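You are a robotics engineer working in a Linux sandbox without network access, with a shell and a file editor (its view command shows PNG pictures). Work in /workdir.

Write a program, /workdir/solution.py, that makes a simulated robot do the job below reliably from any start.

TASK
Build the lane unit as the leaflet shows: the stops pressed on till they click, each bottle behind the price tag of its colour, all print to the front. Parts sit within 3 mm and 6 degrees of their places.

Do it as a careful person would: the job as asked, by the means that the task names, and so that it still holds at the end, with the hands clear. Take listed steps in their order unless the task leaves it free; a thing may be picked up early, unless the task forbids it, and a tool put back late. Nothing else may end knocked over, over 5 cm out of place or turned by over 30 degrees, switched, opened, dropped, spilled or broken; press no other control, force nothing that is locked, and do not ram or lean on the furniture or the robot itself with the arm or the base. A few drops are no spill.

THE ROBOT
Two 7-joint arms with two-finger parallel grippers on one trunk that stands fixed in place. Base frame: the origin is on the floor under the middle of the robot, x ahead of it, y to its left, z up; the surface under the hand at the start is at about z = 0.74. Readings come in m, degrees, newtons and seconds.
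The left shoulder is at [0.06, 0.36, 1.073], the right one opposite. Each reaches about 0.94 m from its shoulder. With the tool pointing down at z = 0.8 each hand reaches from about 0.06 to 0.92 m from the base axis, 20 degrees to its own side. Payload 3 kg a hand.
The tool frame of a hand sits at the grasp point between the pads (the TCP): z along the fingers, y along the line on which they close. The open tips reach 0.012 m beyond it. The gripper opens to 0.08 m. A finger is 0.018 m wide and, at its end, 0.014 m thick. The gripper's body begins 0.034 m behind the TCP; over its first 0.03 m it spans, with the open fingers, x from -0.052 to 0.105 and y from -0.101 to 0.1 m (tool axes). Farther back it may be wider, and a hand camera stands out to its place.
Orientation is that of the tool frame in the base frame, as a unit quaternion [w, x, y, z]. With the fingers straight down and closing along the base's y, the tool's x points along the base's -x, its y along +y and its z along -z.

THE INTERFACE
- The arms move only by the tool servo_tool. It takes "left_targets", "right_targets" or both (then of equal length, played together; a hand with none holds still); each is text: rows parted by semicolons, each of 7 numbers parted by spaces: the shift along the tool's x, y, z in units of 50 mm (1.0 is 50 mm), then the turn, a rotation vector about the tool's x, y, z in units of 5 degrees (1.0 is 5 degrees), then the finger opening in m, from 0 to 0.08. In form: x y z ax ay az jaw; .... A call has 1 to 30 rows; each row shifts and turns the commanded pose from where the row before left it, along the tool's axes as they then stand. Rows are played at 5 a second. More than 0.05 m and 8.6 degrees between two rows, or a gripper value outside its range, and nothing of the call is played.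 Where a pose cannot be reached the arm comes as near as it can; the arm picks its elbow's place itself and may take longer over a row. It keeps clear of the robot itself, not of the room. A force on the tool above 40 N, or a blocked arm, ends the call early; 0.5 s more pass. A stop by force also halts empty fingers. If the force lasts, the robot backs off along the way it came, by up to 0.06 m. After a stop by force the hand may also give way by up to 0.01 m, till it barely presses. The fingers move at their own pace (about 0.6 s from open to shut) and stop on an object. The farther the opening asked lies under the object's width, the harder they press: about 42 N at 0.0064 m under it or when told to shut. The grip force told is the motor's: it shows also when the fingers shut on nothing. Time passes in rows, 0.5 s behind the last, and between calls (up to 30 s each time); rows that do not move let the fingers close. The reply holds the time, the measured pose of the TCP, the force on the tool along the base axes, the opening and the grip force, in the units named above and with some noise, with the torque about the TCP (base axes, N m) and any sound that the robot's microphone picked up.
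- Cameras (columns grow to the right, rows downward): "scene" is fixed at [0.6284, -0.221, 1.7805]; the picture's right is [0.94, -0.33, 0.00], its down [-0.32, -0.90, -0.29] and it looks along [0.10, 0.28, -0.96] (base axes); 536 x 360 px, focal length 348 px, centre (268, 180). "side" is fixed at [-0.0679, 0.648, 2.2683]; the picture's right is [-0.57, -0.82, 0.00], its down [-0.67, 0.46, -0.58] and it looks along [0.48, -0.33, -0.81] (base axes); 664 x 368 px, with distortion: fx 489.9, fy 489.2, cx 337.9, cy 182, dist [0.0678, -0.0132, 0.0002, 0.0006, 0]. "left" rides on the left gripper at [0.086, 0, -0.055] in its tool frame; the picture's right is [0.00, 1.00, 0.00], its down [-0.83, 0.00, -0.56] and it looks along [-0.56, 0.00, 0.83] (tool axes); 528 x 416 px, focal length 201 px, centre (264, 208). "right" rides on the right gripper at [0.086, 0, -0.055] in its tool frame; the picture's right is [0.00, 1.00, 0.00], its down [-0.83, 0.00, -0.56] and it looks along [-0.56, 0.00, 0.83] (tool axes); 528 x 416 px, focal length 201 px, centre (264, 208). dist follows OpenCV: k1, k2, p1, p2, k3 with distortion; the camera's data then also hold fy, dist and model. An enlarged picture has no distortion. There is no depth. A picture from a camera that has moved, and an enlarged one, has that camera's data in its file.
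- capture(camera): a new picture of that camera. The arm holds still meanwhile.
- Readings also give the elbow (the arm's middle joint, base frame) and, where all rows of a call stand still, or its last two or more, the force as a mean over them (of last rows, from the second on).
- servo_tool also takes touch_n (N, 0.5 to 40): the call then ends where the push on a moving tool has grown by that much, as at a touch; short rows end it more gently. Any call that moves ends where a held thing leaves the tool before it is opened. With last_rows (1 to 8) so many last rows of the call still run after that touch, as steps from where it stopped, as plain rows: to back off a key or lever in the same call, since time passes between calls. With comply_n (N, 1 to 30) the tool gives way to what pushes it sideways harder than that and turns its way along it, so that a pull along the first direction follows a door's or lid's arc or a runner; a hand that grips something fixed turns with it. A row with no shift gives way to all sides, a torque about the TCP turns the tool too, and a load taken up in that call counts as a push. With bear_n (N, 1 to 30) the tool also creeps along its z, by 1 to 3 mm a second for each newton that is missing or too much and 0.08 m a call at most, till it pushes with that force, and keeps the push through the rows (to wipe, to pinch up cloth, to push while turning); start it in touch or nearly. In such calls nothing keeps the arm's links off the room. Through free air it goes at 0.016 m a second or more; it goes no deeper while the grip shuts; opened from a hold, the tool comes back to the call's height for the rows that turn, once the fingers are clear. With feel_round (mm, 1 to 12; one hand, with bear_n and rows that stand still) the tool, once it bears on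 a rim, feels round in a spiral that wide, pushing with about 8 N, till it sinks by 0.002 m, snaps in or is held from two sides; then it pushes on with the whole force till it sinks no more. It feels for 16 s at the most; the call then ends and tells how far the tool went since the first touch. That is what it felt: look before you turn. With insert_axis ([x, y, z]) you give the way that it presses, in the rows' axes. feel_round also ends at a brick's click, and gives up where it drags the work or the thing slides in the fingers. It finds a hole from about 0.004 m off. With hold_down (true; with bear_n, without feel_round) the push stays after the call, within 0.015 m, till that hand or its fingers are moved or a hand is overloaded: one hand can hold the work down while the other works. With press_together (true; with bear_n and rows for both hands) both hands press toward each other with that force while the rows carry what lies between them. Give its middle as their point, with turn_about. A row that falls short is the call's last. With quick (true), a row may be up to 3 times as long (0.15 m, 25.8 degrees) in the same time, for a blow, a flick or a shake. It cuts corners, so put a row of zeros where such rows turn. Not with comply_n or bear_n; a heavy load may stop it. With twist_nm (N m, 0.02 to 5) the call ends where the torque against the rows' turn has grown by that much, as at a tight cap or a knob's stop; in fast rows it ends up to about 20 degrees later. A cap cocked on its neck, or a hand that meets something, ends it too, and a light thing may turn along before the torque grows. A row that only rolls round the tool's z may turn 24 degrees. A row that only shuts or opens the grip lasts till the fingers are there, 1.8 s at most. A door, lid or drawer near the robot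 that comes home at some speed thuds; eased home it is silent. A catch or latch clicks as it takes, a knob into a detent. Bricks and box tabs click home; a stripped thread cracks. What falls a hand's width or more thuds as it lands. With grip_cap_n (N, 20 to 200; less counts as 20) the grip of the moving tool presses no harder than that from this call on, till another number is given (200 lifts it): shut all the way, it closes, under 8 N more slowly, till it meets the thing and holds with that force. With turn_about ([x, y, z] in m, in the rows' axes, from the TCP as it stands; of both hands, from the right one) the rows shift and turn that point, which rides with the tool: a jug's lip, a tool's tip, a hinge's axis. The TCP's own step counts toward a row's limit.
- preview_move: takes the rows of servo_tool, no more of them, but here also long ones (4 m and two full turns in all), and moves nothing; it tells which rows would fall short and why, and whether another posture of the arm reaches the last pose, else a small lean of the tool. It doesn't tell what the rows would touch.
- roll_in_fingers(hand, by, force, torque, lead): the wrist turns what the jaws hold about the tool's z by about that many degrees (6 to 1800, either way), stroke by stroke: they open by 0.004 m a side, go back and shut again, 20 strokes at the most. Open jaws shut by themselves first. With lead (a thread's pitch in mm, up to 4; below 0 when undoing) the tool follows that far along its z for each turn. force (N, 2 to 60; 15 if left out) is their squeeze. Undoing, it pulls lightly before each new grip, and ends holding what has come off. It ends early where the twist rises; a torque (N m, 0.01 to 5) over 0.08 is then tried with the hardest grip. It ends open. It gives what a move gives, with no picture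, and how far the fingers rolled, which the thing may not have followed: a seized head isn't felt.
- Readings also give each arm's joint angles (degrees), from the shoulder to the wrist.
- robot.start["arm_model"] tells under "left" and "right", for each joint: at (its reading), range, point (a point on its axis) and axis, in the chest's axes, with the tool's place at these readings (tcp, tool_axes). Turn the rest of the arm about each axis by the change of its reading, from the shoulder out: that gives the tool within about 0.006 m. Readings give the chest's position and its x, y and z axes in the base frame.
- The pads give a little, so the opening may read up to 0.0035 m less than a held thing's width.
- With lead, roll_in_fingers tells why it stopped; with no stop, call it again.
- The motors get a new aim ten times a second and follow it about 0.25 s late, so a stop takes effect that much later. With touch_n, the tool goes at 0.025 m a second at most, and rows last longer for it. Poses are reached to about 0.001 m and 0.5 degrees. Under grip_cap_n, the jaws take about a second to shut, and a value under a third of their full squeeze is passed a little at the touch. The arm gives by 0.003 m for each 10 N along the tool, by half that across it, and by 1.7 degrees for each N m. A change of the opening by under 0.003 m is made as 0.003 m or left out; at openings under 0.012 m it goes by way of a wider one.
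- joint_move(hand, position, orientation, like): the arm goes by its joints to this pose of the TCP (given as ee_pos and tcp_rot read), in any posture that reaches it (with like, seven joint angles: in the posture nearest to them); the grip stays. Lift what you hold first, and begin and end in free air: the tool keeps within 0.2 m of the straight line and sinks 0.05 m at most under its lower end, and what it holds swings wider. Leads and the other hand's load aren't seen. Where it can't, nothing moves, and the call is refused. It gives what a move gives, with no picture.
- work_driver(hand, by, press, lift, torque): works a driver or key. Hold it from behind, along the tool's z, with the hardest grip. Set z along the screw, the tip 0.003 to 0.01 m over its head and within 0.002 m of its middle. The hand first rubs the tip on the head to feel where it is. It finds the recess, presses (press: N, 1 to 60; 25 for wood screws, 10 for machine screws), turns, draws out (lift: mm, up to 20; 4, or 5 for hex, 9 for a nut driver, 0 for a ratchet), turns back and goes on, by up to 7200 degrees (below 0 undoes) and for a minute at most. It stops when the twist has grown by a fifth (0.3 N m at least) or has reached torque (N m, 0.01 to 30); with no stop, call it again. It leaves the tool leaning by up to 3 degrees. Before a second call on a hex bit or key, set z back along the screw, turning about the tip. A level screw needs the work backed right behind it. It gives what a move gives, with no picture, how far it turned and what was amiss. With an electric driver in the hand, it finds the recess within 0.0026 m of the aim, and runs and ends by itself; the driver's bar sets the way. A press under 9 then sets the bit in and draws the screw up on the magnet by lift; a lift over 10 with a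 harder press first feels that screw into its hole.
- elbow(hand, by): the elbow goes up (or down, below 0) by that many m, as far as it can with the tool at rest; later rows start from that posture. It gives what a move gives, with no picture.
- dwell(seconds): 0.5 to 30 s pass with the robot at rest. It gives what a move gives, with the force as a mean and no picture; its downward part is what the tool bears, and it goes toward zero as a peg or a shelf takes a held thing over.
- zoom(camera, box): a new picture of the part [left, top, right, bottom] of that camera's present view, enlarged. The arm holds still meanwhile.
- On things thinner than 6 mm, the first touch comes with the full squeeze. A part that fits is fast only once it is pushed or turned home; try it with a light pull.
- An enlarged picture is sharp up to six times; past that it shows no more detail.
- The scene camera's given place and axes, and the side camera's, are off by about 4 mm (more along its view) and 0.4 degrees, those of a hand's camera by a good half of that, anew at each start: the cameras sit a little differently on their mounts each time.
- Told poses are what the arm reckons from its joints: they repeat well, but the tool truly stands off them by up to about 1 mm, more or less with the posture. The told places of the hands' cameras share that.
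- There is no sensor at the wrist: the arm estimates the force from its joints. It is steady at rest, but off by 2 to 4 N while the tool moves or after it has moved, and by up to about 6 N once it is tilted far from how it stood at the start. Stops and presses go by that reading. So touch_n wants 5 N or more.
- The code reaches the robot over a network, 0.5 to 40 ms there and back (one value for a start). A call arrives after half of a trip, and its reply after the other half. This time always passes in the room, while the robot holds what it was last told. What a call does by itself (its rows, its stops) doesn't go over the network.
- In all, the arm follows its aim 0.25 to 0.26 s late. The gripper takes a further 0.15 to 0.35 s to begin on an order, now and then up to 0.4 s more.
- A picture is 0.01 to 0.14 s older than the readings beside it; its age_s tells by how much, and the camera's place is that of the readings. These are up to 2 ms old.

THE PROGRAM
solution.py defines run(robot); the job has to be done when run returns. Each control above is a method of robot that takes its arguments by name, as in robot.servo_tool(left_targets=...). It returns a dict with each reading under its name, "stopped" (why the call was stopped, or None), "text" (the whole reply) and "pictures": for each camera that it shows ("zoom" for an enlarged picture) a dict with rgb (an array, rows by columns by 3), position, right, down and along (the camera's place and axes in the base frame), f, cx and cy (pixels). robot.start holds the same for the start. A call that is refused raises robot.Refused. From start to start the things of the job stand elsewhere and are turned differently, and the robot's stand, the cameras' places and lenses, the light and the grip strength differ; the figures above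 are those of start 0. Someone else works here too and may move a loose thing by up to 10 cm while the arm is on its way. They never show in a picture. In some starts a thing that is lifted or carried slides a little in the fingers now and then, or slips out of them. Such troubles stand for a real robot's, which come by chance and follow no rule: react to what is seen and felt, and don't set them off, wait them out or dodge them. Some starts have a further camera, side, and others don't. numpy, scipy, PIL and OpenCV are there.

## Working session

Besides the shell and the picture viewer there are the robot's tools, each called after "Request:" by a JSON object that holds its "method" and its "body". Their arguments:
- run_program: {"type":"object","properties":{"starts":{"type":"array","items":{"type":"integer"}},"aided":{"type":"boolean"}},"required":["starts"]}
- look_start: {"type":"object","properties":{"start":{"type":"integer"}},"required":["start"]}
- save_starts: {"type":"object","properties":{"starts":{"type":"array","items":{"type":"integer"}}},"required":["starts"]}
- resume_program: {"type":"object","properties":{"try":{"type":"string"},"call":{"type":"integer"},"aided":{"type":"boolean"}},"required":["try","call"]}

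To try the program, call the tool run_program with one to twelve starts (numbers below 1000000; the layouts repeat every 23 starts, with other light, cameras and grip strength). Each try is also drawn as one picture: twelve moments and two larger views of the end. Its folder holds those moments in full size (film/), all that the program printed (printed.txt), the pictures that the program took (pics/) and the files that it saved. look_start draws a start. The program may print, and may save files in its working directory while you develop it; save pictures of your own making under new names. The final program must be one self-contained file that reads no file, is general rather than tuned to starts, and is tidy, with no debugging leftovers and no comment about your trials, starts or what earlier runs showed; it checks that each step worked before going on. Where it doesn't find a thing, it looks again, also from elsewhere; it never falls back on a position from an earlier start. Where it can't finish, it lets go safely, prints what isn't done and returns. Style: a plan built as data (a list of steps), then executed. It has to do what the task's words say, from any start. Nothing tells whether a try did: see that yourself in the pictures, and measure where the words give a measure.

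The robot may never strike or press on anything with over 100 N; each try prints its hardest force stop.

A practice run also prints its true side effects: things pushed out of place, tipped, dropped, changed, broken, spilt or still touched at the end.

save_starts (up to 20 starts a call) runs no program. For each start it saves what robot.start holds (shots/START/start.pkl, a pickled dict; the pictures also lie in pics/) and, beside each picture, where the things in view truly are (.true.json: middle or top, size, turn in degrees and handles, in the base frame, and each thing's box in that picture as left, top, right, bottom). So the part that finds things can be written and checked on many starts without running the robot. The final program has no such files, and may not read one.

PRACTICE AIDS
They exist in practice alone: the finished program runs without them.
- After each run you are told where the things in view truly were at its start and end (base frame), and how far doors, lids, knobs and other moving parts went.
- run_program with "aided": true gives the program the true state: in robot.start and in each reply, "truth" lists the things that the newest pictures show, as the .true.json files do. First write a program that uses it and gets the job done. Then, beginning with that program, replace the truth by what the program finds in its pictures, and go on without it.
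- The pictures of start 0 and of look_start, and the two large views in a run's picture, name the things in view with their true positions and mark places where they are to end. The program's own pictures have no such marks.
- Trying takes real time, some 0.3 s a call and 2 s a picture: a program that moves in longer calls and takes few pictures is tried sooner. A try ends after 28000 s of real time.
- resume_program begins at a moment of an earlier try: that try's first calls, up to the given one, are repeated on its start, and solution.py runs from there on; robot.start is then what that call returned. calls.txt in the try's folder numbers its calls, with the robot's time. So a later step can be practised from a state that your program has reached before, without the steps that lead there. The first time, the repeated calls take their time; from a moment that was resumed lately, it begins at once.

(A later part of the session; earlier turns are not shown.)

View /tmp/m.png

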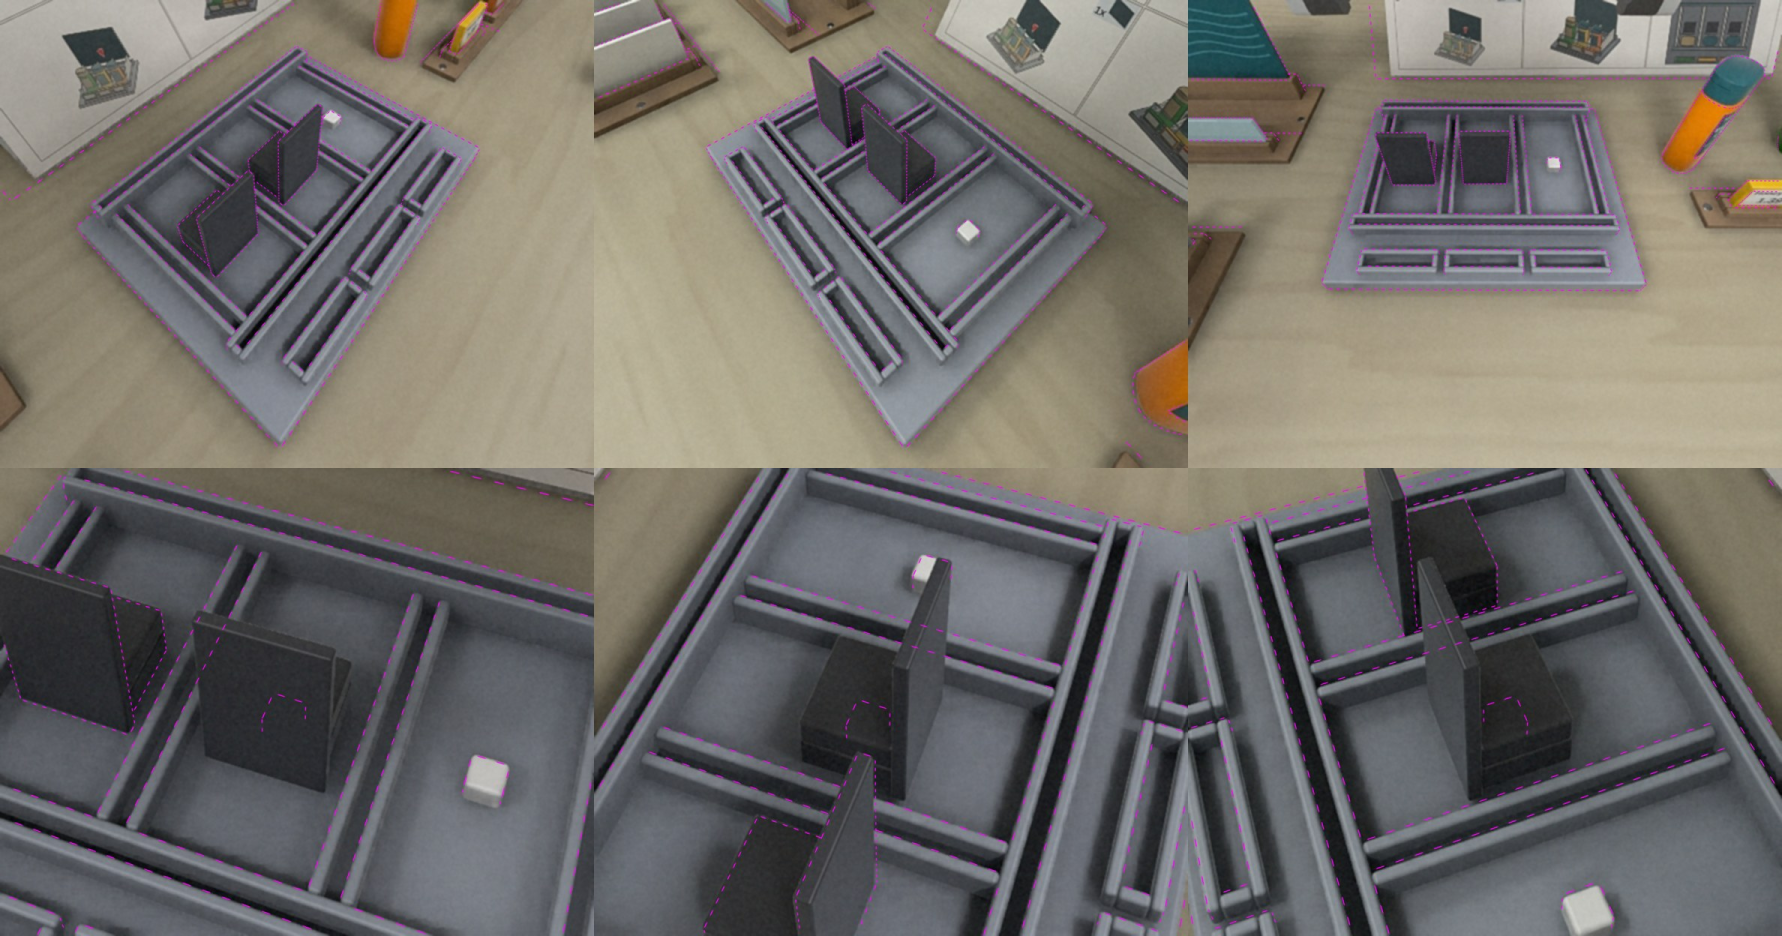

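```bash
cd /workdir; W=200 dev/lg 023_start26 | awk '{n=substr($1,2)+0} n>=26 && n<=1365' | grep -v "felt\|register\|check bottle\|UNWIND\|joint_move\|preview" | sed 's/stop\/black//' | cut -c1-160 | head -150
```

```text
[30] DROPPED  (771.7 156.5 798.1)(0.1 0.2 0.2)
[30] TROUBLE dropped on purpose
[30] ===== middle stop 163s
[39] find  sup 0.49 e 0.63 len 20.0 (765.6 151.8 767.8)(-2.1 -72.3 -2.7)  ODD 2s TRUTH d(0.1 -0.6 -0.1) yaw -93.0 tilt 72
[48] find  sup 0.48 e 0.61 len 19.1 (765.7 151.8 767.7)(-2.5 -72.1 -2.6)  ODD 2s TRUTH d(0.2 -0.5 -0.1) yaw -93.0 tilt 72
[54] find  sup 0.45 e 0.44 len 7.4 (1008.4 761.2 740.0)(0.0 -0.0 -166.2)   7s TRUTH d(271.4 607.2 -7.0) yaw -93.0 tilt 72
[57] find  LOST None UNFACED  0s 
[63] find  sup 0.45 e 0.44 len 7.4 (1008.4 761.2 740.0)(0.0 -0.0 -166.2)   6s TRUTH d(271.4 607.2 -7.0) yaw -93.0 tilt 72
[66] find  LOST None UNFACED  0s 
[72] find  sup 0.59 e 0.64 len 17.1 (765.6 150.5 767.5)(-3.8 -73.2 -2.4)  ODD 5s TRUTH d(-0.1 -1.3 -0.9) yaw -93.0 tilt 72
[81] find  sup 0.43 e 0.55 len 19.0 (765.8 151.8 767.6)(-2.7 -72.4 -2.3)  ODD 3s TRUTH d(0.3 -0.5 -0.4) yaw -93.0 tilt 72
[87] find  sup 0.59 e 0.67 len 18.0 (766.2 150.5 766.9)(-5.0 -72.8 -1.5)  ODD 7s TRUTH d(0.6 -1.2 -1.3) yaw -93.0 tilt 72
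[96] find  sup 0.40 e 0.50 len 18.8 (765.8 151.8 767.2)(-2.5 -72.2 -3.0)  ODD 2s TRUTH d(0.3 -0.3 -0.6) yaw -93.0 tilt 72
[102] find  sup 0.64 e 0.67 len 23.2 (765.6 152.0 767.0)(-2.4 -72.7 -2.2)  ODD 9s TRUTH d(-0.0 -0.5 -1.1) yaw -93.0 tilt 72
[111] find  sup 0.42 e 0.54 len 19.0 (765.6 151.9 767.4)(-2.5 -72.0 -2.6)  ODD 2s TRUTH d(0.1 -0.3 -0.4) yaw -93.0 tilt 72
[111] TROUBLE the part is nowhere to be seen
[111] ===== right stop 299s
[120] find  sup 0.44 e 0.60 len 20.0 (765.2 151.8 768.4)(-2.5 -72.0 -2.1)  ODD 1s TRUTH d(-0.3 -0.6 0.6) yaw -93.0 tilt 72
[129] find  sup 0.49 e 0.63 len 19.1 (765.7 151.8 767.6)(-2.4 -72.4 -2.5)  ODD 2s TRUTH d(0.1 -0.6 -0.4) yaw -93.0 tilt 72
[135] find  LOST None UNFACED  3s 
[141] find  sup 0.57 e 0.66 len 23.1 (765.2 152.4 768.0)(-1.9 -73.1 -1.6)  ODD 5s TRUTH d(-0.5 -0.4 -0.3) yaw -93.0 tilt 72
[150] find  sup 0.41 e 0.53 len 19.2 (765.9 152.3 767.8)(-3.0 -72.4 -1.6)  ODD 2s TRUTH d(0.3 -0.1 -0.2) yaw -93.0 tilt 72
[156] find  sup 0.63 e 0.71 len 17.2 (766.0 151.4 767.9)(-2.5 -73.4 -2.2)  ODD 5s TRUTH d(0.3 -1.0 -0.6) yaw -93.0 tilt 72
[165] find  sup 0.46 e 0.61 len 19.2 (765.9 152.2 767.7)(-2.2 -72.5 -2.5)  ODD 2s TRUTH d(0.4 -0.2 -0.3) yaw -93.0 tilt 72
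[171] find  sup 0.61 e 0.72 len 18.6 (765.9 151.3 767.8)(-3.1 -72.7 -2.0)  ODD 7s TRUTH d(0.3 -0.9 -0.3) yaw -93.0 tilt 72
[180] find  sup 0.47 e 0.62 len 18.9 (765.9 152.0 767.5)(-2.0 -72.5 -2.6)  ODD 2s TRUTH d(0.3 -0.5 -0.5) yaw -93.0 tilt 72
[186] find  sup 0.66 e 0.70 len 23.5 (765.3 151.7 767.3)(-2.4 -72.5 -2.4)  ODD 10s TRUTH d(-0.3 -0.7 -0.7) yaw -93.0 tilt 72
[195] find  sup 0.48 e 0.62 len 19.0 (766.0 152.0 767.5)(-2.3 -72.5 -2.6)  ODD 2s TRUTH d(0.4 -0.4 -0.5) yaw -93.0 tilt 72
[195] ROUTE  right 4 (-13 0 54) w34 lean20 r414 q4 -> lean20 r669 q36 final 0s
[200] check  sup 0.22 e 0.24 len 2.5 moved (0.0 -0.0 0.0)(0.0 -0.0 0.0) TRUTH d(0.2 -1.2 0.0) yaw -99.0 tilt 0
[200] check  sup 0.89 e 0.92 len 5.2 moved (0.1 0.4 -0.0)(0.0 -0.0 0.2) TRUTH d(-0.5 0.3 -0.0) yaw -86.0 tilt 0
[208] DROPPED  (771.8 44.1 797.8)(-0.1 -0.0 0.3)
[208] TROUBLE dropped on purpose
[208] ===== right stop 456s
[219] find  sup 0.42 e 0.56 len 19.8 (765.8 152.0 767.3)(-2.6 -72.4 -2.4)  ODD 2s TRUTH d(0.3 -0.3 -0.7) yaw -93.0 tilt 72
[228] find  sup 0.43 e 0.58 len 19.1 (765.9 151.4 768.1)(-2.6 -72.4 -2.5)  ODD 2s TRUTH d(0.4 -0.8 0.1) yaw -93.0 tilt 72
[234] find  sup 0.54 e 0.65 len 6.0 (1005.6 763.1 740.0)(0.0 -0.0 -177.0)   4s TRUTH d(268.6 609.1 -7.0) yaw -93.0 tilt 72
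[237] find  LOST None UNFACED  0s 
[243] find  sup 0.55 e 0.64 len 24.5 (769.6 62.4 782.5)(-102.2 12.5 -13.3)  ODD 9s TRUTH d(-0.2 0.5 -1.1) yaw 62.0 tilt 103
[252] find  LOST None UNFACED  2s 
[258] find  sup 0.56 e 0.61 len 21.5 (769.4 61.4 782.6)(-103.8 10.4 -15.0)  ODD 5s TRUTH d(-0.4 -0.6 -1.6) yaw 62.0 tilt 103
[267] find  sup 0.48 e 0.55 len 20.7 (770.3 61.6 783.2)(-102.2 16.5 -9.7)  ODD 2s TRUTH d(0.3 -0.3 -0.8) yaw 62.0 tilt 103
[273] find  sup 0.46 e 0.47 len 21.2 (769.8 61.0 777.3)(-85.6 -68.1 -79.7)  ODD 6s TRUTH d(0.3 -0.5 -3.2) yaw 62.0 tilt 103
[282] find  sup 0.38 e 0.41 len 19.0 (770.6 61.2 782.3)(-89.4 -69.3 -73.9)  ODD 3s TRUTH d(0.3 -0.4 -0.6) yaw 62.0 tilt 103
[288] find  sup 0.32 e 0.31 len 4.4 (1027.6 -56.2 755.0)(-116.9 -19.7 -116.9)   8s TRUTH d(277.9 -136.4 -22.0) yaw 62.0 tilt 103
[291] find  LOST None UNFACED  1s 
[304] find  LOST None UNFACED  2s 
[310] find  sup 0.49 e 0.57 len 27.1 (770.2 62.2 784.0)(-103.2 16.6 -9.2)  ODD 7s TRUTH d(0.1 0.2 -0.4) yaw 62.0 tilt 103
[319] find  sup 0.46 e 0.49 len 20.4 (770.6 62.2 783.4)(-102.9 16.8 -10.6)  ODD 2s TRUTH d(1.0 0.1 -0.9) yaw 62.0 tilt 103
[325] find  sup 0.53 e 0.62 len 24.9 (769.7 62.0 782.8)(-102.9 15.1 -12.0)  ODD 8s TRUTH d(0.1 -0.1 -1.3) yaw 62.0 tilt 103
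[334] find  sup 0.46 e 0.50 len 20.5 (770.2 61.4 783.5)(-103.0 16.6 -10.8)  ODD 2s TRUTH d(0.6 -0.7 -0.8) yaw 62.0 tilt 103
[340] find  sup 0.58 e 0.61 len 22.5 (770.6 61.1 782.1)(-102.7 17.5 -9.2)  ODD 7s TRUTH d(0.7 -0.9 -2.2) yaw 62.0 tilt 103
[349] find  sup 0.46 e 0.54 len 20.6 (770.2 62.3 783.8)(-102.2 16.0 -9.6)  ODD 3s TRUTH d(0.0 0.4 -0.1) yaw 62.0 tilt 103
[355] find  sup 0.54 e 0.55 len 22.9 (769.7 62.6 782.7)(-87.0 -68.5 -73.6)  ODD 7s TRUTH d(-1.4 1.4 0.7) yaw 62.0 tilt 103
[364] find  sup 0.42 e 0.46 len 18.9 (771.1 61.5 782.3)(-90.8 -69.9 -73.4)  ODD 3s TRUTH d(0.9 -0.3 -1.3) yaw 62.0 tilt 103
[370] find  LOST None UNFACED  10s 
[370] TROUBLE the part is nowhere to be seen
[370] ===== left stop 731s
[379] find  sup 0.43 e 0.58 len 19.8 (765.8 151.8 767.6)(-2.5 -72.9 -2.8)  ODD 2s TRUTH d(0.2 -0.4 -0.6) yaw -93.0 tilt 72
[388] find  sup 0.49 e 0.63 len 19.1 (765.9 151.9 767.6)(-2.2 -72.3 -2.5)  ODD 3s TRUTH d(0.3 -0.5 -0.3) yaw -93.0 tilt 72
[394] find  sup 0.56 e 0.55 len 2.9 (668.2 -564.4 755.0)(127.2 -0.2 127.2)   5s TRUTH d(121.2 -461.6 -15.0) yaw -99.0 tilt 0
[403] find  LOST None UNFACED  0s 
[409] find  sup 0.58 e 0.65 len 25.1 (769.6 62.4 782.0)(-101.2 13.9 -12.5)  ODD 10s TRUTH d(-0.1 0.6 -1.1) yaw 62.0 tilt 103
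[418] find  sup 0.42 e 0.44 len 20.5 (770.5 62.0 784.1)(-103.8 14.1 -11.8)  ODD 3s TRUTH d(0.5 -0.1 -0.4) yaw 62.0 tilt 103
[424] find  sup 0.59 e 0.61 len 23.0 (769.7 61.8 782.4)(-101.9 14.5 -12.7)  ODD 5s TRUTH d(0.3 -0.2 -1.2) yaw 62.0 tilt 103
[433] find  sup 0.39 e 0.42 len 19.2 (770.5 62.1 783.6)(-105.6 14.7 -11.2)  ODD 4s TRUTH d(0.4 -0.2 -1.9) yaw 62.0 tilt 103
[439] find  sup 0.32 e 0.37 len 3.1 (1047.7 -48.2 740.0)(0.0 0.0 -66.4)   9s TRUTH d(269.7 -138.2 -7.0) yaw 62.0 tilt 103
[442] find  sup 0.36 e 0.40 len 2.5 (932.8 -40.4 785.4)(86.7 34.1 -47.7)  ODD 2s TRUTH d(150.1 -160.0 8.6) yaw 62.0 tilt 103
[448] find  LOST None UNFACED  8s 
[461] find  LOST None UNFACED  2s 
[467] find  sup 0.58 e 0.60 len 6.6 (1006.6 763.5 740.0)(-0.0 0.0 -178.5)   6s TRUTH d(269.6 609.5 -7.0) yaw -93.0 tilt 72
[470] find  LOST None UNFACED  0s 
[476] find  sup 0.54 e 0.62 len 24.0 (769.5 61.3 782.2)(-102.4 14.3 -13.7)  ODD 9s TRUTH d(0.3 -0.9 -1.6) yaw 62.0 tilt 103
[485] find  sup 0.45 e 0.42 len 19.9 (770.6 62.1 784.2)(-106.1 14.0 -11.6)  ODD 3s TRUTH d(0.5 -0.3 -1.4) yaw 62.0 tilt 103
[491] find  sup 0.52 e 0.53 len 23.0 (769.6 61.6 781.9)(-100.5 15.7 -12.7)  ODD 11s TRUTH d(0.6 -0.4 -1.0) yaw 62.0 tilt 103
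[500] find  sup 0.48 e 0.54 len 20.5 (770.2 63.2 784.3)(-102.6 15.9 -9.6)  ODD 3s TRUTH d(0.1 1.3 0.3) yaw 62.0 tilt 103
[506] find  sup 0.45 e 0.49 len 24.9 (771.2 63.1 781.7)(-76.6 -65.7 -72.9)  ODD 6s TRUTH d(-2.9 2.8 3.9) yaw 62.0 tilt 103
[515] find  LOST None UNFACED  2s 
[521] find  sup 0.30 e 0.24 len 4.3 (1030.6 -58.5 755.0)(-114.2 -24.0 -114.2)   11s TRUTH d(280.1 -136.5 -22.0) yaw 62.0 tilt 103
[524] find  LOST None UNFACED  1s 
[524] ROUTE  left 4 (-13 0 54) w34 lean0 r600 q33 -> lean0 r643 q16 final 0s
[532] check  sup 0.96 e 0.98 len 5.2 moved (0.5 1.0 -0.0)(-0.0 -0.0 0.2) TRUTH d(0.9 -0.3 -0.0) yaw -99.0 tilt 0
[540] DROPPED  (684.8 39.9 791.2)(0.0 0.1 -4.4)
[540] TROUBLE dropped on purpose
[541] ===== middle stop 1030s
[550] find  sup 0.46 e 0.60 len 20.1 (764.6 151.9 768.9)(-2.3 -72.8 -2.8)  ODD 4s TRUTH d(-1.0 -0.4 0.8) yaw -93.0 tilt 72
[559] find  sup 0.49 e 0.63 len 19.0 (765.8 152.0 767.4)(-2.2 -72.4 -2.6)  ODD 3s TRUTH d(0.2 -0.4 -0.5) yaw -93.0 tilt 72
[565] find  sup 0.65 e 0.64 len 16.6 (652.9 -2.1 740.0)(0.0 -0.0 -6.5)   7s TRUTH d(-1.1 -0.1 0.0) yaw -95.0 tilt 0
[580] find  sup 0.66 e 0.70 len 19.7 (653.3 -2.0 740.0)(0.0 -0.0 -5.0)   7s TRUTH d(-0.7 0.0 0.0) yaw -95.0 tilt 0
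[593] find  LOST None UNFACED  2s 
[599] find  sup 0.65 e 0.69 len 5.3 (1007.3 762.7 740.0)(-0.0 0.0 -174.2)   4s TRUTH d(270.3 608.7 -7.0) yaw -93.0 tilt 72
[602] find  LOST None UNFACED  0s 
[608] find  sup 0.56 e 0.63 len 25.2 (768.6 61.5 783.3)(-102.6 14.3 -13.4)  ODD 6s TRUTH d(-0.7 -0.6 -0.6) yaw 62.0 tilt 103
[617] find  sup 0.47 e 0.56 len 20.5 (770.4 61.9 783.3)(-102.6 15.9 -9.3)  ODD 4s TRUTH d(0.1 -0.0 -0.8) yaw 62.0 tilt 103
[623] find  sup 0.59 e 0.59 len 22.4 (768.8 62.1 782.9)(-102.6 11.9 -14.8)  ODD 5s TRUTH d(-0.7 0.0 -0.8) yaw 62.0 tilt 103
[632] find  sup 0.36 e 0.38 len 19.8 (770.7 61.3 783.2)(-103.3 10.3 -11.0)  ODD 3s TRUTH d(-0.5 -0.4 -0.9) yaw 62.0 tilt 103
[638] find  sup 0.51 e 0.51 len 23.3 (770.7 61.7 781.9)(-85.2 -66.5 -71.6)  ODD 8s TRUTH d(-1.3 0.8 0.8) yaw 62.0 tilt 103
[647] find  sup 0.42 e 0.45 len 18.8 (770.5 62.0 782.8)(-92.3 -69.8 -73.0)  ODD 4s TRUTH d(0.7 -0.0 -1.3) yaw 62.0 tilt 103
[653] find  LOST None UNFACED  8s 
[666] find  sup 0.39 e 0.53 len 20.4 (769.3 63.4 783.5)(-101.6 15.7 -9.4)  ODD 2s TRUTH d(-0.9 1.6 -0.0) yaw 62.0 tilt 103
[675] find  sup 0.48 e 0.52 len 20.5 (770.0 62.2 783.5)(-102.6 16.7 -10.2)  ODD 2s TRUTH d(0.3 0.2 -0.6) yaw 62.0 tilt 103
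[681] find  sup 0.45 e 0.53 len 26.0 (771.4 61.2 780.6)(-98.3 12.2 -7.3)  ODD 5s TRUTH d(-0.5 0.2 -1.0) yaw 62.0 tilt 103
[690] find  sup 0.36 e 0.39 len 19.5 (771.1 61.5 783.0)(-104.0 12.4 -9.9)  ODD 2s TRUTH d(0.0 -0.3 -1.5) yaw 62.0 tilt 103
[696] find  sup 0.58 e 0.64 len 24.7 (764.6 151.9 768.0)(-2.5 -72.4 -2.0)  ODD 7s TRUTH d(-1.0 -0.6 0.0) yaw -93.0 tilt 72
[705] find  sup 0.48 e 0.60 len 18.9 (766.1 151.9 767.5)(-2.4 -72.4 -2.7)  ODD 2s TRUTH d(0.5 -0.4 -0.5) yaw -93.0 tilt 72
[711] find  sup 0.56 e 0.58 len 22.4 (769.6 62.9 783.3)(-86.3 -69.1 -74.6)  ODD 5s TRUTH d(-1.4 1.7 1.6) yaw 62.0 tilt 103
[720] find  sup 0.41 e 0.42 len 19.8 (770.7 61.6 783.0)(-91.4 -71.0 -73.7)  ODD 2s TRUTH d(0.8 -0.4 -1.0) yaw 62.0 tilt 103
[726] find  sup 0.50 e 0.53 len 22.5 (770.0 62.8 783.3)(-86.9 -67.0 -71.8)  ODD 7s TRUTH d(-1.5 1.7 1.5) yaw 62.0 tilt 103
[735] find  sup 0.38 e 0.40 len 19.0 (770.5 62.0 783.6)(-92.0 -70.1 -72.7)  ODD 2s TRUTH d(0.5 0.1 -0.5) yaw 62.0 tilt 103
[741] find  LOST None UNFACED  6s 
[741] TROUBLE the part is nowhere to be seen
[741] ===== left stop 1344s
[755] find  sup 0.47 e 0.66 len 20.5 (769.3 61.8 785.5)(-102.2 16.6 -10.0)  ODD 2s TRUTH d(-0.5 -0.2 1.6) yaw 62.0 tilt 103
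[764] find  sup 0.54 e 0.59 len 20.6 (770.3 61.5 783.3)(-102.6 16.5 -9.8)  ODD 2s TRUTH d(0.4 -0.5 -0.8) yaw 62.0 tilt 103
[779] find  LOST None UNFACED  2s 
[785] find  sup 0.53 e 0.56 len 6.3 (1006.1 762.2 740.0)(0.0 -0.0 -164.4)   4s TRUTH d(269.1 608.2 -7.0) yaw -93.0 tilt 72
[788] find  LOST None UNFACED  0s 
[794] find  sup 0.54 e 0.61 len 24.0 (765.0 152.4 767.1)(-1.4 -72.5 -2.2)  ODD 6s TRUTH d(-0.6 -0.4 -0.9) yaw -93.0 tilt 72
[803] find  sup 0.51 e 0.64 len 19.3 (765.8 152.3 768.0)(-2.3 -72.6 -2.3)  ODD 2s TRUTH d(0.2 -0.2 -0.1) yaw -93.0 tilt 72
[803] ROUTE  left 1 (-13 0 57) w34 lean0 r599 q27 -> lean0 r643 q16 final 0s
[808] check  sup 0.40 e 0.55 len 1.6 moved (0.0 -0.0 0.0)(-0.0 0.0 -0.0) TRUTH d(0.4 -0.5 -0.8) yaw 62.0 tilt 103
[808] find  sup 0.51 e 0.57 len 5.2 (755.1 147.3 774.0)(-137.1 -18.4 113.4)  ODD 1s TRUTH d(-11.1 -10.2 -8.8) yaw -93.0 tilt 72
[808] check  LOST moved None 
[808] check  sup 0.92 e 0.98 len 5.2 moved (0.5 -1.0 -0.0)(-0.0 -0.0 -0.0) TRUTH d(-0.3 -1.0 -0.0) yaw -95.0 tilt 0
[817] find  sup 0.47 e 0.63 len 19.8 (765.7 151.8 767.6)(-2.2 -72.4 -2.6)  ODD 2s TRUTH d(0.1 -0.6 -0.4) yaw -93.0 tilt 72
[826] find  sup 0.49 e 0.60 len 19.2 (765.9 151.7 767.7)(-2.0 -72.4 -2.7)  ODD 2s TRUTH d(0.3 -0.7 -0.2) yaw -93.0 tilt 72
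[832] find  sup 0.43 e 0.60 len 25.8 (765.4 151.6 768.0)(-2.5 -72.6 -2.6)  ODD 4s TRUTH d(-0.2 -0.6 -0.0) yaw -93.0 tilt 72
[841] find  sup 0.48 e 0.60 len 19.2 (765.6 151.8 768.2)(-2.2 -72.2 -2.5)  ODD 2s TRUTH d(0.1 -0.6 0.3) yaw -93.0 tilt 72
[847] find  sup 0.53 e 0.64 len 24.7 (764.6 152.2 768.1)(-2.1 -72.3 -2.6)  ODD 6s TRUTH d(-0.9 -0.3 0.2) yaw -93.0 tilt 72
[856] find  sup 0.46 e 0.60 len 19.0 (765.6 151.4 767.5)(-2.5 -72.3 -2.9)  ODD 2s TRUTH d(0.1 -0.8 -0.4) yaw -93.0 tilt 72
[862] find  sup 0.60 e 0.65 len 18.8 (765.3 151.4 767.8)(-2.7 -72.5 -2.4)  ODD 6s TRUTH d(-0.2 -0.9 -0.2) yaw -93.0 tilt 72
[871] find  sup 0.43 e 0.57 len 19.0 (765.8 151.7 767.7)(-2.5 -72.3 -2.5)  ODD 2s TRUTH d(0.3 -0.6 -0.2) yaw -93.0 tilt 72
[877] find  sup 0.55 e 0.63 len 18.2 (766.3 150.7 767.2)(-4.7 -73.0 -1.0)  ODD 6s TRUTH d(0.7 -1.1 -1.1) yaw -93.0 tilt 72
[886] find  sup 0.42 e 0.54 len 19.1 (765.7 152.1 767.6)(-2.4 -72.4 -2.3)  ODD 4s TRUTH d(0.1 -0.3 -0.3) yaw -93.0 tilt 72
[892] find  sup 0.60 e 0.62 len 23.3 (765.5 151.2 767.7)(-4.0 -73.1 -1.9)  ODD 7s TRUTH d(-0.1 -0.7 -0.6) yaw -93.0 tilt 72
[901] find  sup 0.37 e 0.50 len 18.7 (765.6 152.2 766.6)(-1.5 -72.5 -2.9)  ODD 2s TRUTH d(-0.0 -0.4 -1.4) yaw -93.0 tilt 72
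[901] ROUTE  left 1 (-13 0 54) w34 lean5 r586 q28 -> lean5 r627 q17 final 0s
[906] check  sup 0.38 e 0.47 len 2.4 moved (0.0 -0.0 0.0)(-0.0 0.0 -0.0) TRUTH d(0.4 -0.5 -0.8) yaw 62.0 tilt 103
[906] check  sup 0.88 e 0.98 len 5.2 moved (0.6 0.2 -0.0)(-0.0 -0.0 0.1) TRUTH d(0.3 -0.8 -0.0) yaw -95.0 tilt 0
[919] in_hand  sup 0.61 e 0.71 len 8.0 slid (0.7 -0.0 -0.2)(-0.3 -0.2 0.3) on base (7.7 56.6 54.0)(0.3 -0.2 -0.5) 
[924] in_hand  sup 0.45 e 0.53 len 8.0 slid (0.0 -0.0 -0.0)(0.0 0.1 0.4) on base (8.1 56.2 46.5)(-0.1 0.1 -0.4) 
[929] in_hand  sup 0.46 e 0.54 len 7.9 slid (0.1 -0.1 -0.1)(-0.3 -0.1 -0.4) on base (8.9 55.9 46.4)(0.2 -0.0 0.6) 
[934] in_hand  sup 0.47 e 0.55 len 8.0 slid (-0.1 -0.1 0.1)(-0.1 0.2 0.3) on base (8.5 55.9 46.3)(0.3 0.2 -0.3) 
[939] in_hand  sup 0.46 e 0.53 len 8.0 slid (0.1 0.1 -0.0)(0.0 -0.2 -0.1) on base (8.9 55.7 46.4)(-0.2 0.0 -0.2) 
[941] TROUBLE the part does not go into its place
[942] ===== left stop 1634s
[945] find  sup 0.63 e 0.65 len 4.3 (768.4 161.8 761.4)(7.7 -76.0 -8.2)  ODD 1s TRUTH d(2.2 7.3 -8.5) yaw -90.0 tilt 73
[957] ROUTE  left 26 (-12 0 54) w34 - -> lean5 r629 q17 final 0s
[966] in_hand  sup 0.64 e 0.72 len 8.0 slid (-0.0 0.0 -0.1)(0.2 0.2 -0.2) on base (8.4 56.4 54.1)(0.0 0.4 -0.0) 
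[971] in_hand  sup 0.46 e 0.55 len 8.0 slid (0.1 -0.1 -0.1)(-0.1 -0.1 0.2) on base (8.7 56.1 46.3)(0.1 -0.2 -0.2) 
```

```bash
cd /workdir; W=200 dev/lg 023_start22 | awk '{n=substr($1,2)+0} n>=1343' | grep -v "felt\|check bottle\|UNWIND\|joint_move\|preview" | cut -c1-190 | head -70; echo; W=200 dev/lg 023_start21 | awk '{n=substr($1,2)+0} n>=845 && n<960' | cut -c1-190 | head -40;  dev/lg 023_start21 858 866
```

```text
[1343] register True sup 0.67 e 0.66 len 11.0 (764.0 49.7 740.0)(-0.0 -0.0 0.1) ['(0.56 0.22 -1.53 0.03 -0.16 -0.15)'] TRUTH d(-1.1 -0.3 -0.0) yaw -90.0 tilt 0
[1343] in_hand board/teal sup 0.86 e 0.90 len 5.8 slid (0.1 0.1 0.1)(0.1 -0.4 -0.1) on base (67.6 0.7 13.8)(-0.1 0.1 -0.1) 
[1350] register True sup 0.60 e 0.58 len 11.2 (764.3 50.3 740.4)(0.0 -0.1 0.2) ['(-0.12 0.07 -1.90 0.01 -0.15 -0.20)'] TRUTH d(-0.7 0.3 0.4) yaw -90.0 tilt 0
[1350] sits board/teal False sup 0.11 e 0.22 len 8.3 -> sup 0.66 e 0.87 len 8.4 (67.5 -0.7 13.8)(-0.2 -2.7 -0.2) TRUTH d(0.1 1.0 0.2) yaw -90.0 tilt 3
[1360] register True sup 0.65 e 0.63 len 11.0 (764.7 49.6 739.9)(-0.0 0.0 -0.1) ['(0.28 -0.19 -0.98 0.04 -0.15 -0.04)'] TRUTH d(-0.3 -0.4 -0.1) yaw -90.0 tilt 0
[1360] sits board/teal True sup 0.74 e 0.92 len 8.3 ->  (67.5 -0.1 14.0)(-0.0 -0.0 -0.1) TRUTH d(0.3 0.5 -0.1) yaw -90.0 tilt 0
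[1363] register True sup 0.67 e 0.65 len 10.6 (764.5 50.3 739.4)(-0.0 0.0 0.0) ['(-0.04 0.23 -0.28 0.02 -0.16 -0.14)'] TRUTH d(-0.5 0.3 -0.6) yaw -90.0 tilt 0
[1363] sits board/teal True sup 0.84 e 0.89 len 9.1 ->  (67.3 -0.3 14.0)(-0.0 0.1 -0.1) TRUTH d(0.0 1.2 -0.6) yaw -90.0 tilt 0
[1371] register True sup 0.75 e 0.70 len 13.0 (764.8 49.5 739.1)(0.0 0.0 0.1) ['(0.32 0.09 0.25 0.07 -0.17 -0.20)'] TRUTH d(-0.2 -0.5 -0.9) yaw -90.0 tilt 0
[1371] sits board/teal True sup 0.91 e 0.94 len 7.1 ->  (67.3 -0.3 14.1)(-0.1 0.1 -0.1) TRUTH d(0.2 0.4 -0.8) yaw -90.0 tilt 0
[1371] sits fence/pale blue False sup 0.16 e 0.26 len 5.3 -> sup 0.89 e 0.97 len 5.3 (-40.6 -0.2 13.9)(0.0 -6.0 0.0) TRUTH d(0.3 -0.8 -1.0) yaw -90.0 tilt 6
[1371] sits bottle/orange True sup 0.24 e 0.27 len 11.7 ->  (-23.1 -55.1 14.3)(-0.3 0.5 -2.0) TRUTH d(-0.8 -0.4 -0.6) yaw -92.0 tilt 0
[1371] sits bottle/yellow True sup 0.40 e 0.41 len 12.7 ->  (-20.5 -0.0 14.8)(-0.0 0.3 -0.4) TRUTH d(-0.5 0.4 -0.1) yaw -91.0 tilt 0
[1371] sits bottle/green True sup 0.34 e 0.42 len 11.7 ->  (-20.6 55.1 14.0)(0.2 0.6 -0.3) TRUTH d(-0.3 0.4 -0.8) yaw -90.0 tilt 0
[1371] sits tag/orange True sup 0.74 e 0.90 len 7.8 ->  (-66.1 -55.9 14.1)(0.3 -1.5 -0.1) TRUTH d(0.3 -0.6 -0.8) yaw -90.0 tilt 0
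[1371] sits tag/yellow True sup 0.68 e 0.87 len 7.8 ->  (-66.8 0.3 14.1)(-0.5 -0.4 -0.1) TRUTH d(-0.1 -0.2 -0.8) yaw -90.0 tilt 0
[1371] sits tag/green True sup 0.67 e 0.74 len 7.8 ->  (-65.9 56.3 13.5)(0.3 -2.1 0.0) TRUTH d(0.2 -0.4 -1.4) yaw -90.0 tilt 0
[1371] sits divider/white True sup 0.74 e 0.85 len 4.4 ->  (13.6 -28.4 14.4)(-0.2 -0.2 0.1) TRUTH d(0.3 0.1 -0.5) yaw -90.0 tilt 0
[1371] sits divider/white True sup 0.75 e 0.81 len 5.1 ->  (12.7 84.4 14.1)(0.2 -0.1 0.4) TRUTH d(-0.6 -0.2 -0.8) yaw -90.0 tilt 0
[1371] sits divider/white True sup 0.77 e 0.86 len 4.4 ->  (13.3 28.3 14.4)(-0.0 -0.0 -0.1) TRUTH d(0.0 -0.2 -0.6) yaw -90.0 tilt 0
[1371] sits divider/white True sup 0.82 e 0.90 len 5.2 ->  (13.5 -84.4 14.3)(-0.4 -0.0 -0.0) TRUTH d(0.4 -0.7 -0.7) yaw -90.0 tilt 0
[1371] ===== front fence 2162s
[1371] ROUTE fence/pale blue NONE 2s
[1371] TROUBLE no grasp suits the part
[1371] ===== front fence 2164s
[1386] find fence/pale blue sup 0.76 e 0.77 len 7.9 (724.1 49.5 754.3)(-0.1 -5.6 0.0)  ODD 5s TRUTH d(0.4 -0.5 0.2) yaw -90.0 tilt 6
[1397] find fence/pale blue sup 0.81 e 0.76 len 7.9 (723.9 49.3 754.1)(-0.4 -5.6 -0.1)  ODD 5s TRUTH d(0.2 -0.5 0.0) yaw -90.0 tilt 6
[1397] ROUTE fence/pale blue NONE 3s
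[1397] TROUBLE no grasp suits the part
[1397] ===== front fence 2207s
[1412] find fence/pale blue sup 0.77 e 0.79 len 7.9 (724.5 49.6 753.9)(0.2 -6.3 0.2)  ODD 4s TRUTH d(0.5 -0.4 -0.2) yaw -90.0 tilt 6
[1423] find fence/pale blue sup 0.77 e 0.71 len 8.0 (723.7 49.5 755.2)(-0.6 -5.9 -0.3)  ODD 7s TRUTH d(-0.1 -0.3 1.1) yaw -90.0 tilt 6
[1423] ROUTE fence/pale blue NONE 4s
[1423] TROUBLE no grasp suits the part
[1423] ===== front fence 2252s
[1438] find fence/pale blue sup 0.85 e 0.86 len 7.9 (723.8 49.7 754.1)(-0.1 -5.7 0.1)  ODD 4s TRUTH d(0.1 -0.2 0.0) yaw -90.0 tilt 6
[1449] find fence/pale blue sup 0.90 e 0.92 len 7.9 (724.2 49.5 754.5)(-0.3 -6.4 -0.0)  ODD 6s TRUTH d(0.2 -0.4 0.4) yaw -90.0 tilt 6
[1449] ROUTE fence/pale blue right 78 (-1 24 51) w0 lean50 r660 q-92 -> lean50 r598 q-87 DRAG (-90 0) 3s
[1452] check fence/pale blue sup 0.90 e 0.98 len 2.7 moved (0.4 0.2 0.1)(0.7 -0.1 0.1) TRUTH d(0.5 -0.5 0.5) yaw -90.0 tilt 6
[1474] find fence/pale blue sup 0.74 e 0.78 len 8.0 (724.4 49.5 753.9)(0.3 3.7 0.2)  ODD 4s TRUTH d(0.6 -0.6 -0.1) yaw -90.0 tilt 6
[1485] find fence/pale blue sup 0.83 e 0.84 len 8.0 (724.0 49.8 753.9)(0.0 4.0 0.1)  ODD 6s TRUTH d(0.2 -0.2 -0.1) yaw -90.0 tilt 6
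[1485] ROUTE fence/pale blue NONE 2s
[1485] TROUBLE no grasp suits the part
[1485] TROUBLE GIVEN UP fence/pale blue None
[1495] register True sup 0.68 e 0.61 len 14.7 (765.0 48.9 738.6)(-0.0 -0.0 0.1) ['(0.37 -1.15 -0.60 -0.06 -0.11 -0.12)'] TRUTH d(0.0 -1.1 -1.4) yaw -90.0 tilt 0
[1495] sits board/teal False sup 0.26 e 0.29 len 6.6 -> sup 0.91 e 0.93 len 6.6 (67.6 -0.4 14.5)(-0.1 -3.0 -0.1) TRUTH d(0.6 -0.3 -1.0) yaw -90.0 tilt 3
[1495] sits bottle/orange True sup 0.26 e 0.31 len 11.7 ->  (-22.1 -55.0 14.7)(-0.1 -0.1 0.2) TRUTH d(-0.1 -1.0 -0.7) yaw -92.0 tilt 0
[1495] sits bottle/yellow True sup 0.34 e 0.33 len 12.7 ->  (-20.2 0.6 15.3)(0.4 0.1 -0.1) TRUTH d(-0.1 0.1 -0.1) yaw -91.0 tilt 0
[1495] sits bottle/green True sup 0.30 e 0.40 len 11.8 ->  (-20.5 55.4 14.6)(0.3 0.7 -0.2) TRUTH d(-0.0 -0.0 -0.8) yaw -90.0 tilt 0
[1495] sits tag/orange True sup 0.72 e 0.87 len 7.8 ->  (-66.7 -56.2 14.2)(-0.4 -0.7 -0.1) TRUTH d(0.2 -1.3 -1.2) yaw -90.0 tilt 0
[1495] sits tag/yellow True sup 0.67 e 0.84 len 7.8 ->  (-67.3 0.5 14.6)(-0.1 0.1 -0.0) TRUTH d(-0.3 -0.7 -0.8) yaw -90.0 tilt 0
[1495] sits tag/green True sup 0.68 e 0.76 len 7.8 ->  (-66.7 57.0 13.8)(1.8 -0.8 0.2) TRUTH d(0.1 -0.7 -1.6) yaw -90.0 tilt 0
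[1495] sits divider/white True sup 0.61 e 0.74 len 4.5 ->  (13.5 -28.4 14.6)(-0.0 -0.1 -0.0) TRUTH d(0.5 -0.5 -0.7) yaw -90.0 tilt 0
[1495] sits divider/white True sup 0.65 e 0.71 len 5.2 ->  (13.0 84.5 14.2)(0.1 0.0 0.4) TRUTH d(-0.1 -0.7 -1.2) yaw -90.0 tilt 0
[1495] sits divider/white True sup 0.64 e 0.76 len 4.5 ->  (13.5 28.5 14.5)(0.4 -0.0 -0.1) TRUTH d(0.4 -0.7 -0.9) yaw -90.0 tilt 0
[1495] sits divider/white True sup 0.71 e 0.81 len 5.2 ->  (13.6 -84.3 14.4)(-0.1 -0.2 -0.1) TRUTH d(0.6 -1.4 -1.0) yaw -90.0 tilt 0
[1495] ===== back board 2368s
[1495] ROUTE board/teal left 26 (0 76 136) w4 lean40 r692 q-85 -> lean40 r692 q-85 final 0s
[1500] check board/teal sup 0.52 e 0.87 len 5.5 moved (-0.0 0.8 0.5)(0.7 -0.2 0.1) TRUTH d(0.3 -0.4 -0.4) yaw -90.0 tilt 3
[1517] register True sup 0.66 e 0.65 len 11.3 (764.4 50.4 740.1)(0.0 -0.0 0.1) ['(-0.21 0.21 -1.29 0.04 -0.13 -0.16)'] TRUTH d(-0.6 0.4 0.1) yaw -90.0 tilt 0
[1517] in_hand board/teal sup 0.90 e 0.93 len 6.2 slid (0.6 -0.1 -1.8)(0.0 -0.3 -0.1) on base (68.1 -4.8 49.3)(-6.6 -0.1 0.1) 
[1534] register True sup 0.60 e 0.59 len 11.8 (764.2 49.8 739.9)(-0.0 -0.0 0.0) ['(0.19 -0.05 -1.19 -0.00 -0.10 -0.06)'] TRUTH d(-0.8 -0.2 -0.1) yaw -90.0 tilt 0
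[1534] in_hand board/teal sup 0.91 e 0.94 len 5.1 slid (-0.2 0.0 0.6)(0.0 0.0 0.0) on base (67.9 0.7 14.0)(-0.0 -0.0 0.1) 
[1542] register True sup 0.61 e 0.59 len 11.8 (764.5 49.9 739.9)(-0.0 0.0 0.0) ['(0.23 -0.22 -0.73 -0.01 -0.14 -0.01)'] TRUTH d(-0.5 -0.1 -0.1) yaw -90.0 tilt 0
[1542] sits board/teal True sup 0.91 e 0.93 len 5.4 ->  (67.3 -0.0 14.1)(-0.0 0.1 -0.0) TRUTH d(-0.1 -0.0 -0.1) yaw -90.0 tilt 0
[1545] register True sup 0.64 e 0.62 len 10.0 (764.5 49.8 739.9)(-0.0 0.0 0.0) ['(0.41 -0.39 -0.70 -0.05 -0.17 -0.04)'] TRUTH d(-0.5 -0.2 -0.1) yaw -90.0 tilt 0
[1545] sits board/teal True sup 0.87 e 0.94 len 8.7 ->  (67.4 -0.0 14.1)(-0.0 0.1 -0.0) TRUTH d(-0.1 -0.1 -0.0) yaw -90.0 tilt 0
[1553] register True sup 0.69 e 0.62 len 14.7 (765.0 50.0 739.2)(-0.1 0.0 0.0) ['(-0.31 -0.24 0.03 -0.07 -0.15 -0.08)'] TRUTH d(0.0 0.0 -0.8) yaw -90.0 tilt 0
[1553] sits board/teal True sup 0.91 e 0.94 len 6.4 ->  (67.3 0.2 14.1)(0.1 0.1 0.0) TRUTH d(0.4 0.3 -0.8) yaw -90.0 tilt 0
[1553] sits bottle/orange True sup 0.22 e 0.26 len 11.9 ->  (-20.7 -54.3 14.6)(0.4 -1.1 1.8) TRUTH d(0.3 0.4 -0.2) yaw -92.0 tilt 0

[846] register True sup 0.65 e 0.61 len 10.9 (764.3 49.5 740.5)(-0.0 -0.0 0.7) ['(-0.26 -0.05 -0.33 -0.10 -0.01 0.07)'] TRUTH d(0.3 -0.5 0.5) yaw -89.0 tilt 0
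[846] in_hand bottle/orange sup 0.71 e 0.70 len 9.4 slid (1.7 0.0 -0.3)(0.4 0.4 -1.0) on base (-20.8 -58.0 84.7)(-0.4 0.1 1.1) 
[848]   felt False part on base (-20.7 -55.1 77.3)(0.3 -0.0 -0.4) from (-21.3 -56.1 84.2)(-0.1 -0.3 0.2)
[850]   felt True part on base (-20.3 -56.2 14.5)(-0.1 -0.2 -0.3) from (-21.2 -56.0 76.7)(-0.0 0.4 0.2)
[854] register True sup 0.65 e 0.61 len 11.4 (764.1 49.5 740.1)(0.0 -0.0 0.7) ['(0.07 -0.05 -0.22 -0.07 -0.03 0.08)'] TRUTH d(0.1 -0.5 0.1) yaw -89.0 tilt 0
[854] sits bottle/orange True sup 0.41 e 0.45 len 8.6 ->  (-20.9 -57.1 14.5)(-0.7 0.2 -0.4) TRUTH d(0.0 -1.3 0.6) yaw -92.0 tilt 0
[854] ===== back board 1414s
[854] ROUTE board/teal left 51 (0 40 136) w4 lean20 r711 q-97 askew-4 -> lean20 r708 q-75 final 0s
[859] check board/teal sup 0.60 e 0.86 len 3.7 moved (-0.4 0.5 -0.0)(-0.0 0.0 -0.2) TRUTH d(0.1 0.5 -0.0) yaw -90.0 tilt 0
[864] TROUBLE the part slipped out of the fingers
[864] ===== back board 1426s
[873] find board/teal sup 0.80 e 0.94 len 16.5 (897.7 348.9 781.2)(1.6 -101.8 2.1) UNFACED ODD 4s TRUTH d(-0.6 0.8 -0.1) yaw -88.0 tilt 102
[882] find board/teal sup 0.76 e 0.88 len 17.1 (897.9 348.7 781.2)(1.8 -101.6 2.0) UNFACED ODD 4s TRUTH d(-0.5 0.6 0.2) yaw -88.0 tilt 102
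[882] ROUTE board/teal left 30 (16 -1 65) w0 lean25 r620 q1 -> lean25 r625 q-1 DRAG (5 30) 1s
[887] check board/teal sup 0.82 e 0.98 len 3.9 moved (0.2 -0.1 0.1)(-0.0 -0.2 0.1) TRUTH d(-0.6 0.5 0.1) yaw -88.0 tilt 102
[901] find board/teal sup 0.80 e 0.94 len 16.8 (901.9 378.9 782.2)(1.8 -101.7 2.3) UNFACED ODD 3s TRUTH d(-0.5 0.6 -0.0) yaw -87.0 tilt 102
[910] find board/teal sup 0.76 e 0.88 len 17.1 (902.0 378.7 782.0)(1.8 -101.6 2.3) UNFACED ODD 4s TRUTH d(-0.4 0.4 -0.0) yaw -87.0 tilt 102
[910] ROUTE board/teal left 26 (16 -1 65) w0 lean25 r624 q-1 -> lean25 r616 q-13 DRAG (-21 118) 1s
[913] check board/teal sup 0.84 e 0.99 len 3.9 moved (0.6 0.3 0.0)(-0.1 -0.3 0.0) TRUTH d(-0.5 0.8 0.2) yaw -87.0 tilt 102
[933] find board/teal sup 0.74 e 0.84 len 16.0 (881.3 482.4 775.3)(-8.2 -101.8 -5.3) UNFACED ODD 4s TRUTH d(-0.3 1.0 0.6) yaw -98.0 tilt 102
[942] find board/teal sup 0.73 e 0.87 len 17.1 (881.2 482.1 775.1)(-8.2 -101.8 -5.3) UNFACED ODD 4s TRUTH d(-0.3 0.7 0.5) yaw -98.0 tilt 102
[942] ROUTE board/teal left 9 (16 1 65) w0 lean25 r617 q7 -> lean25 r624 q-4 DRAG (-18 103) 1s
[945] check board/teal sup 0.82 e 1.00 len 4.4 moved (-0.3 -0.0 0.3)(-0.1 -0.0 0.2) TRUTH d(-0.5 0.7 0.1) yaw -98.0 tilt 102
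[858]     l t=1210.6 11  (864.6 370.4 926.9) F (0.5 0.8 1.3) op 24.2 j (0 62 -12) 
[859] check board/teal sup 0.60 e 0.86 len 3.7 moved (-0.4 0.5 -0.0)(-0.0 0.0 -0.2) TRUTH d(0.1 0.5 -0.0) yaw -90.0 tilt 0
[860]     l t=1211.5 1  (865.7 370.4 926.5) F (1.6 0.8 0.7) op 24.2 j (-0 62 -12) 
[861]     l t=1213.8 9 {'touch_n': 7} (867.0 370.4 881.7) F (2.6 0.7 0.2) op 24.2 j (-0 66 -11) 
[862]     l t=1214.7 1  (868.3 370.5 882.4) F (0.4 0.8 0.0) op 24.2 j (-0 67 -11) 
[863]     l t=1215.8 1  (866.0 370.2 882.0) F (-3.4 1.7 -0.2) op 4.1 j (-1 67 -11) 
[864]     l t=1218.2 9 {'touch_n': 18} (867.2 370.7 926.0) F (-0.3 1.7 0.2) op 0.0 j (-1 63 -11) stopped in row 9 (left hand): the held thing left the tool
[864] TROUBLE the part slipped out of the fingers
[864] ===== back board 1426s
[866]     l t=1220.4 8  (833.9 381.8 950.7) F (-0.2 -2.6 2.4) op 0.0 j (11 48 -22) 
```

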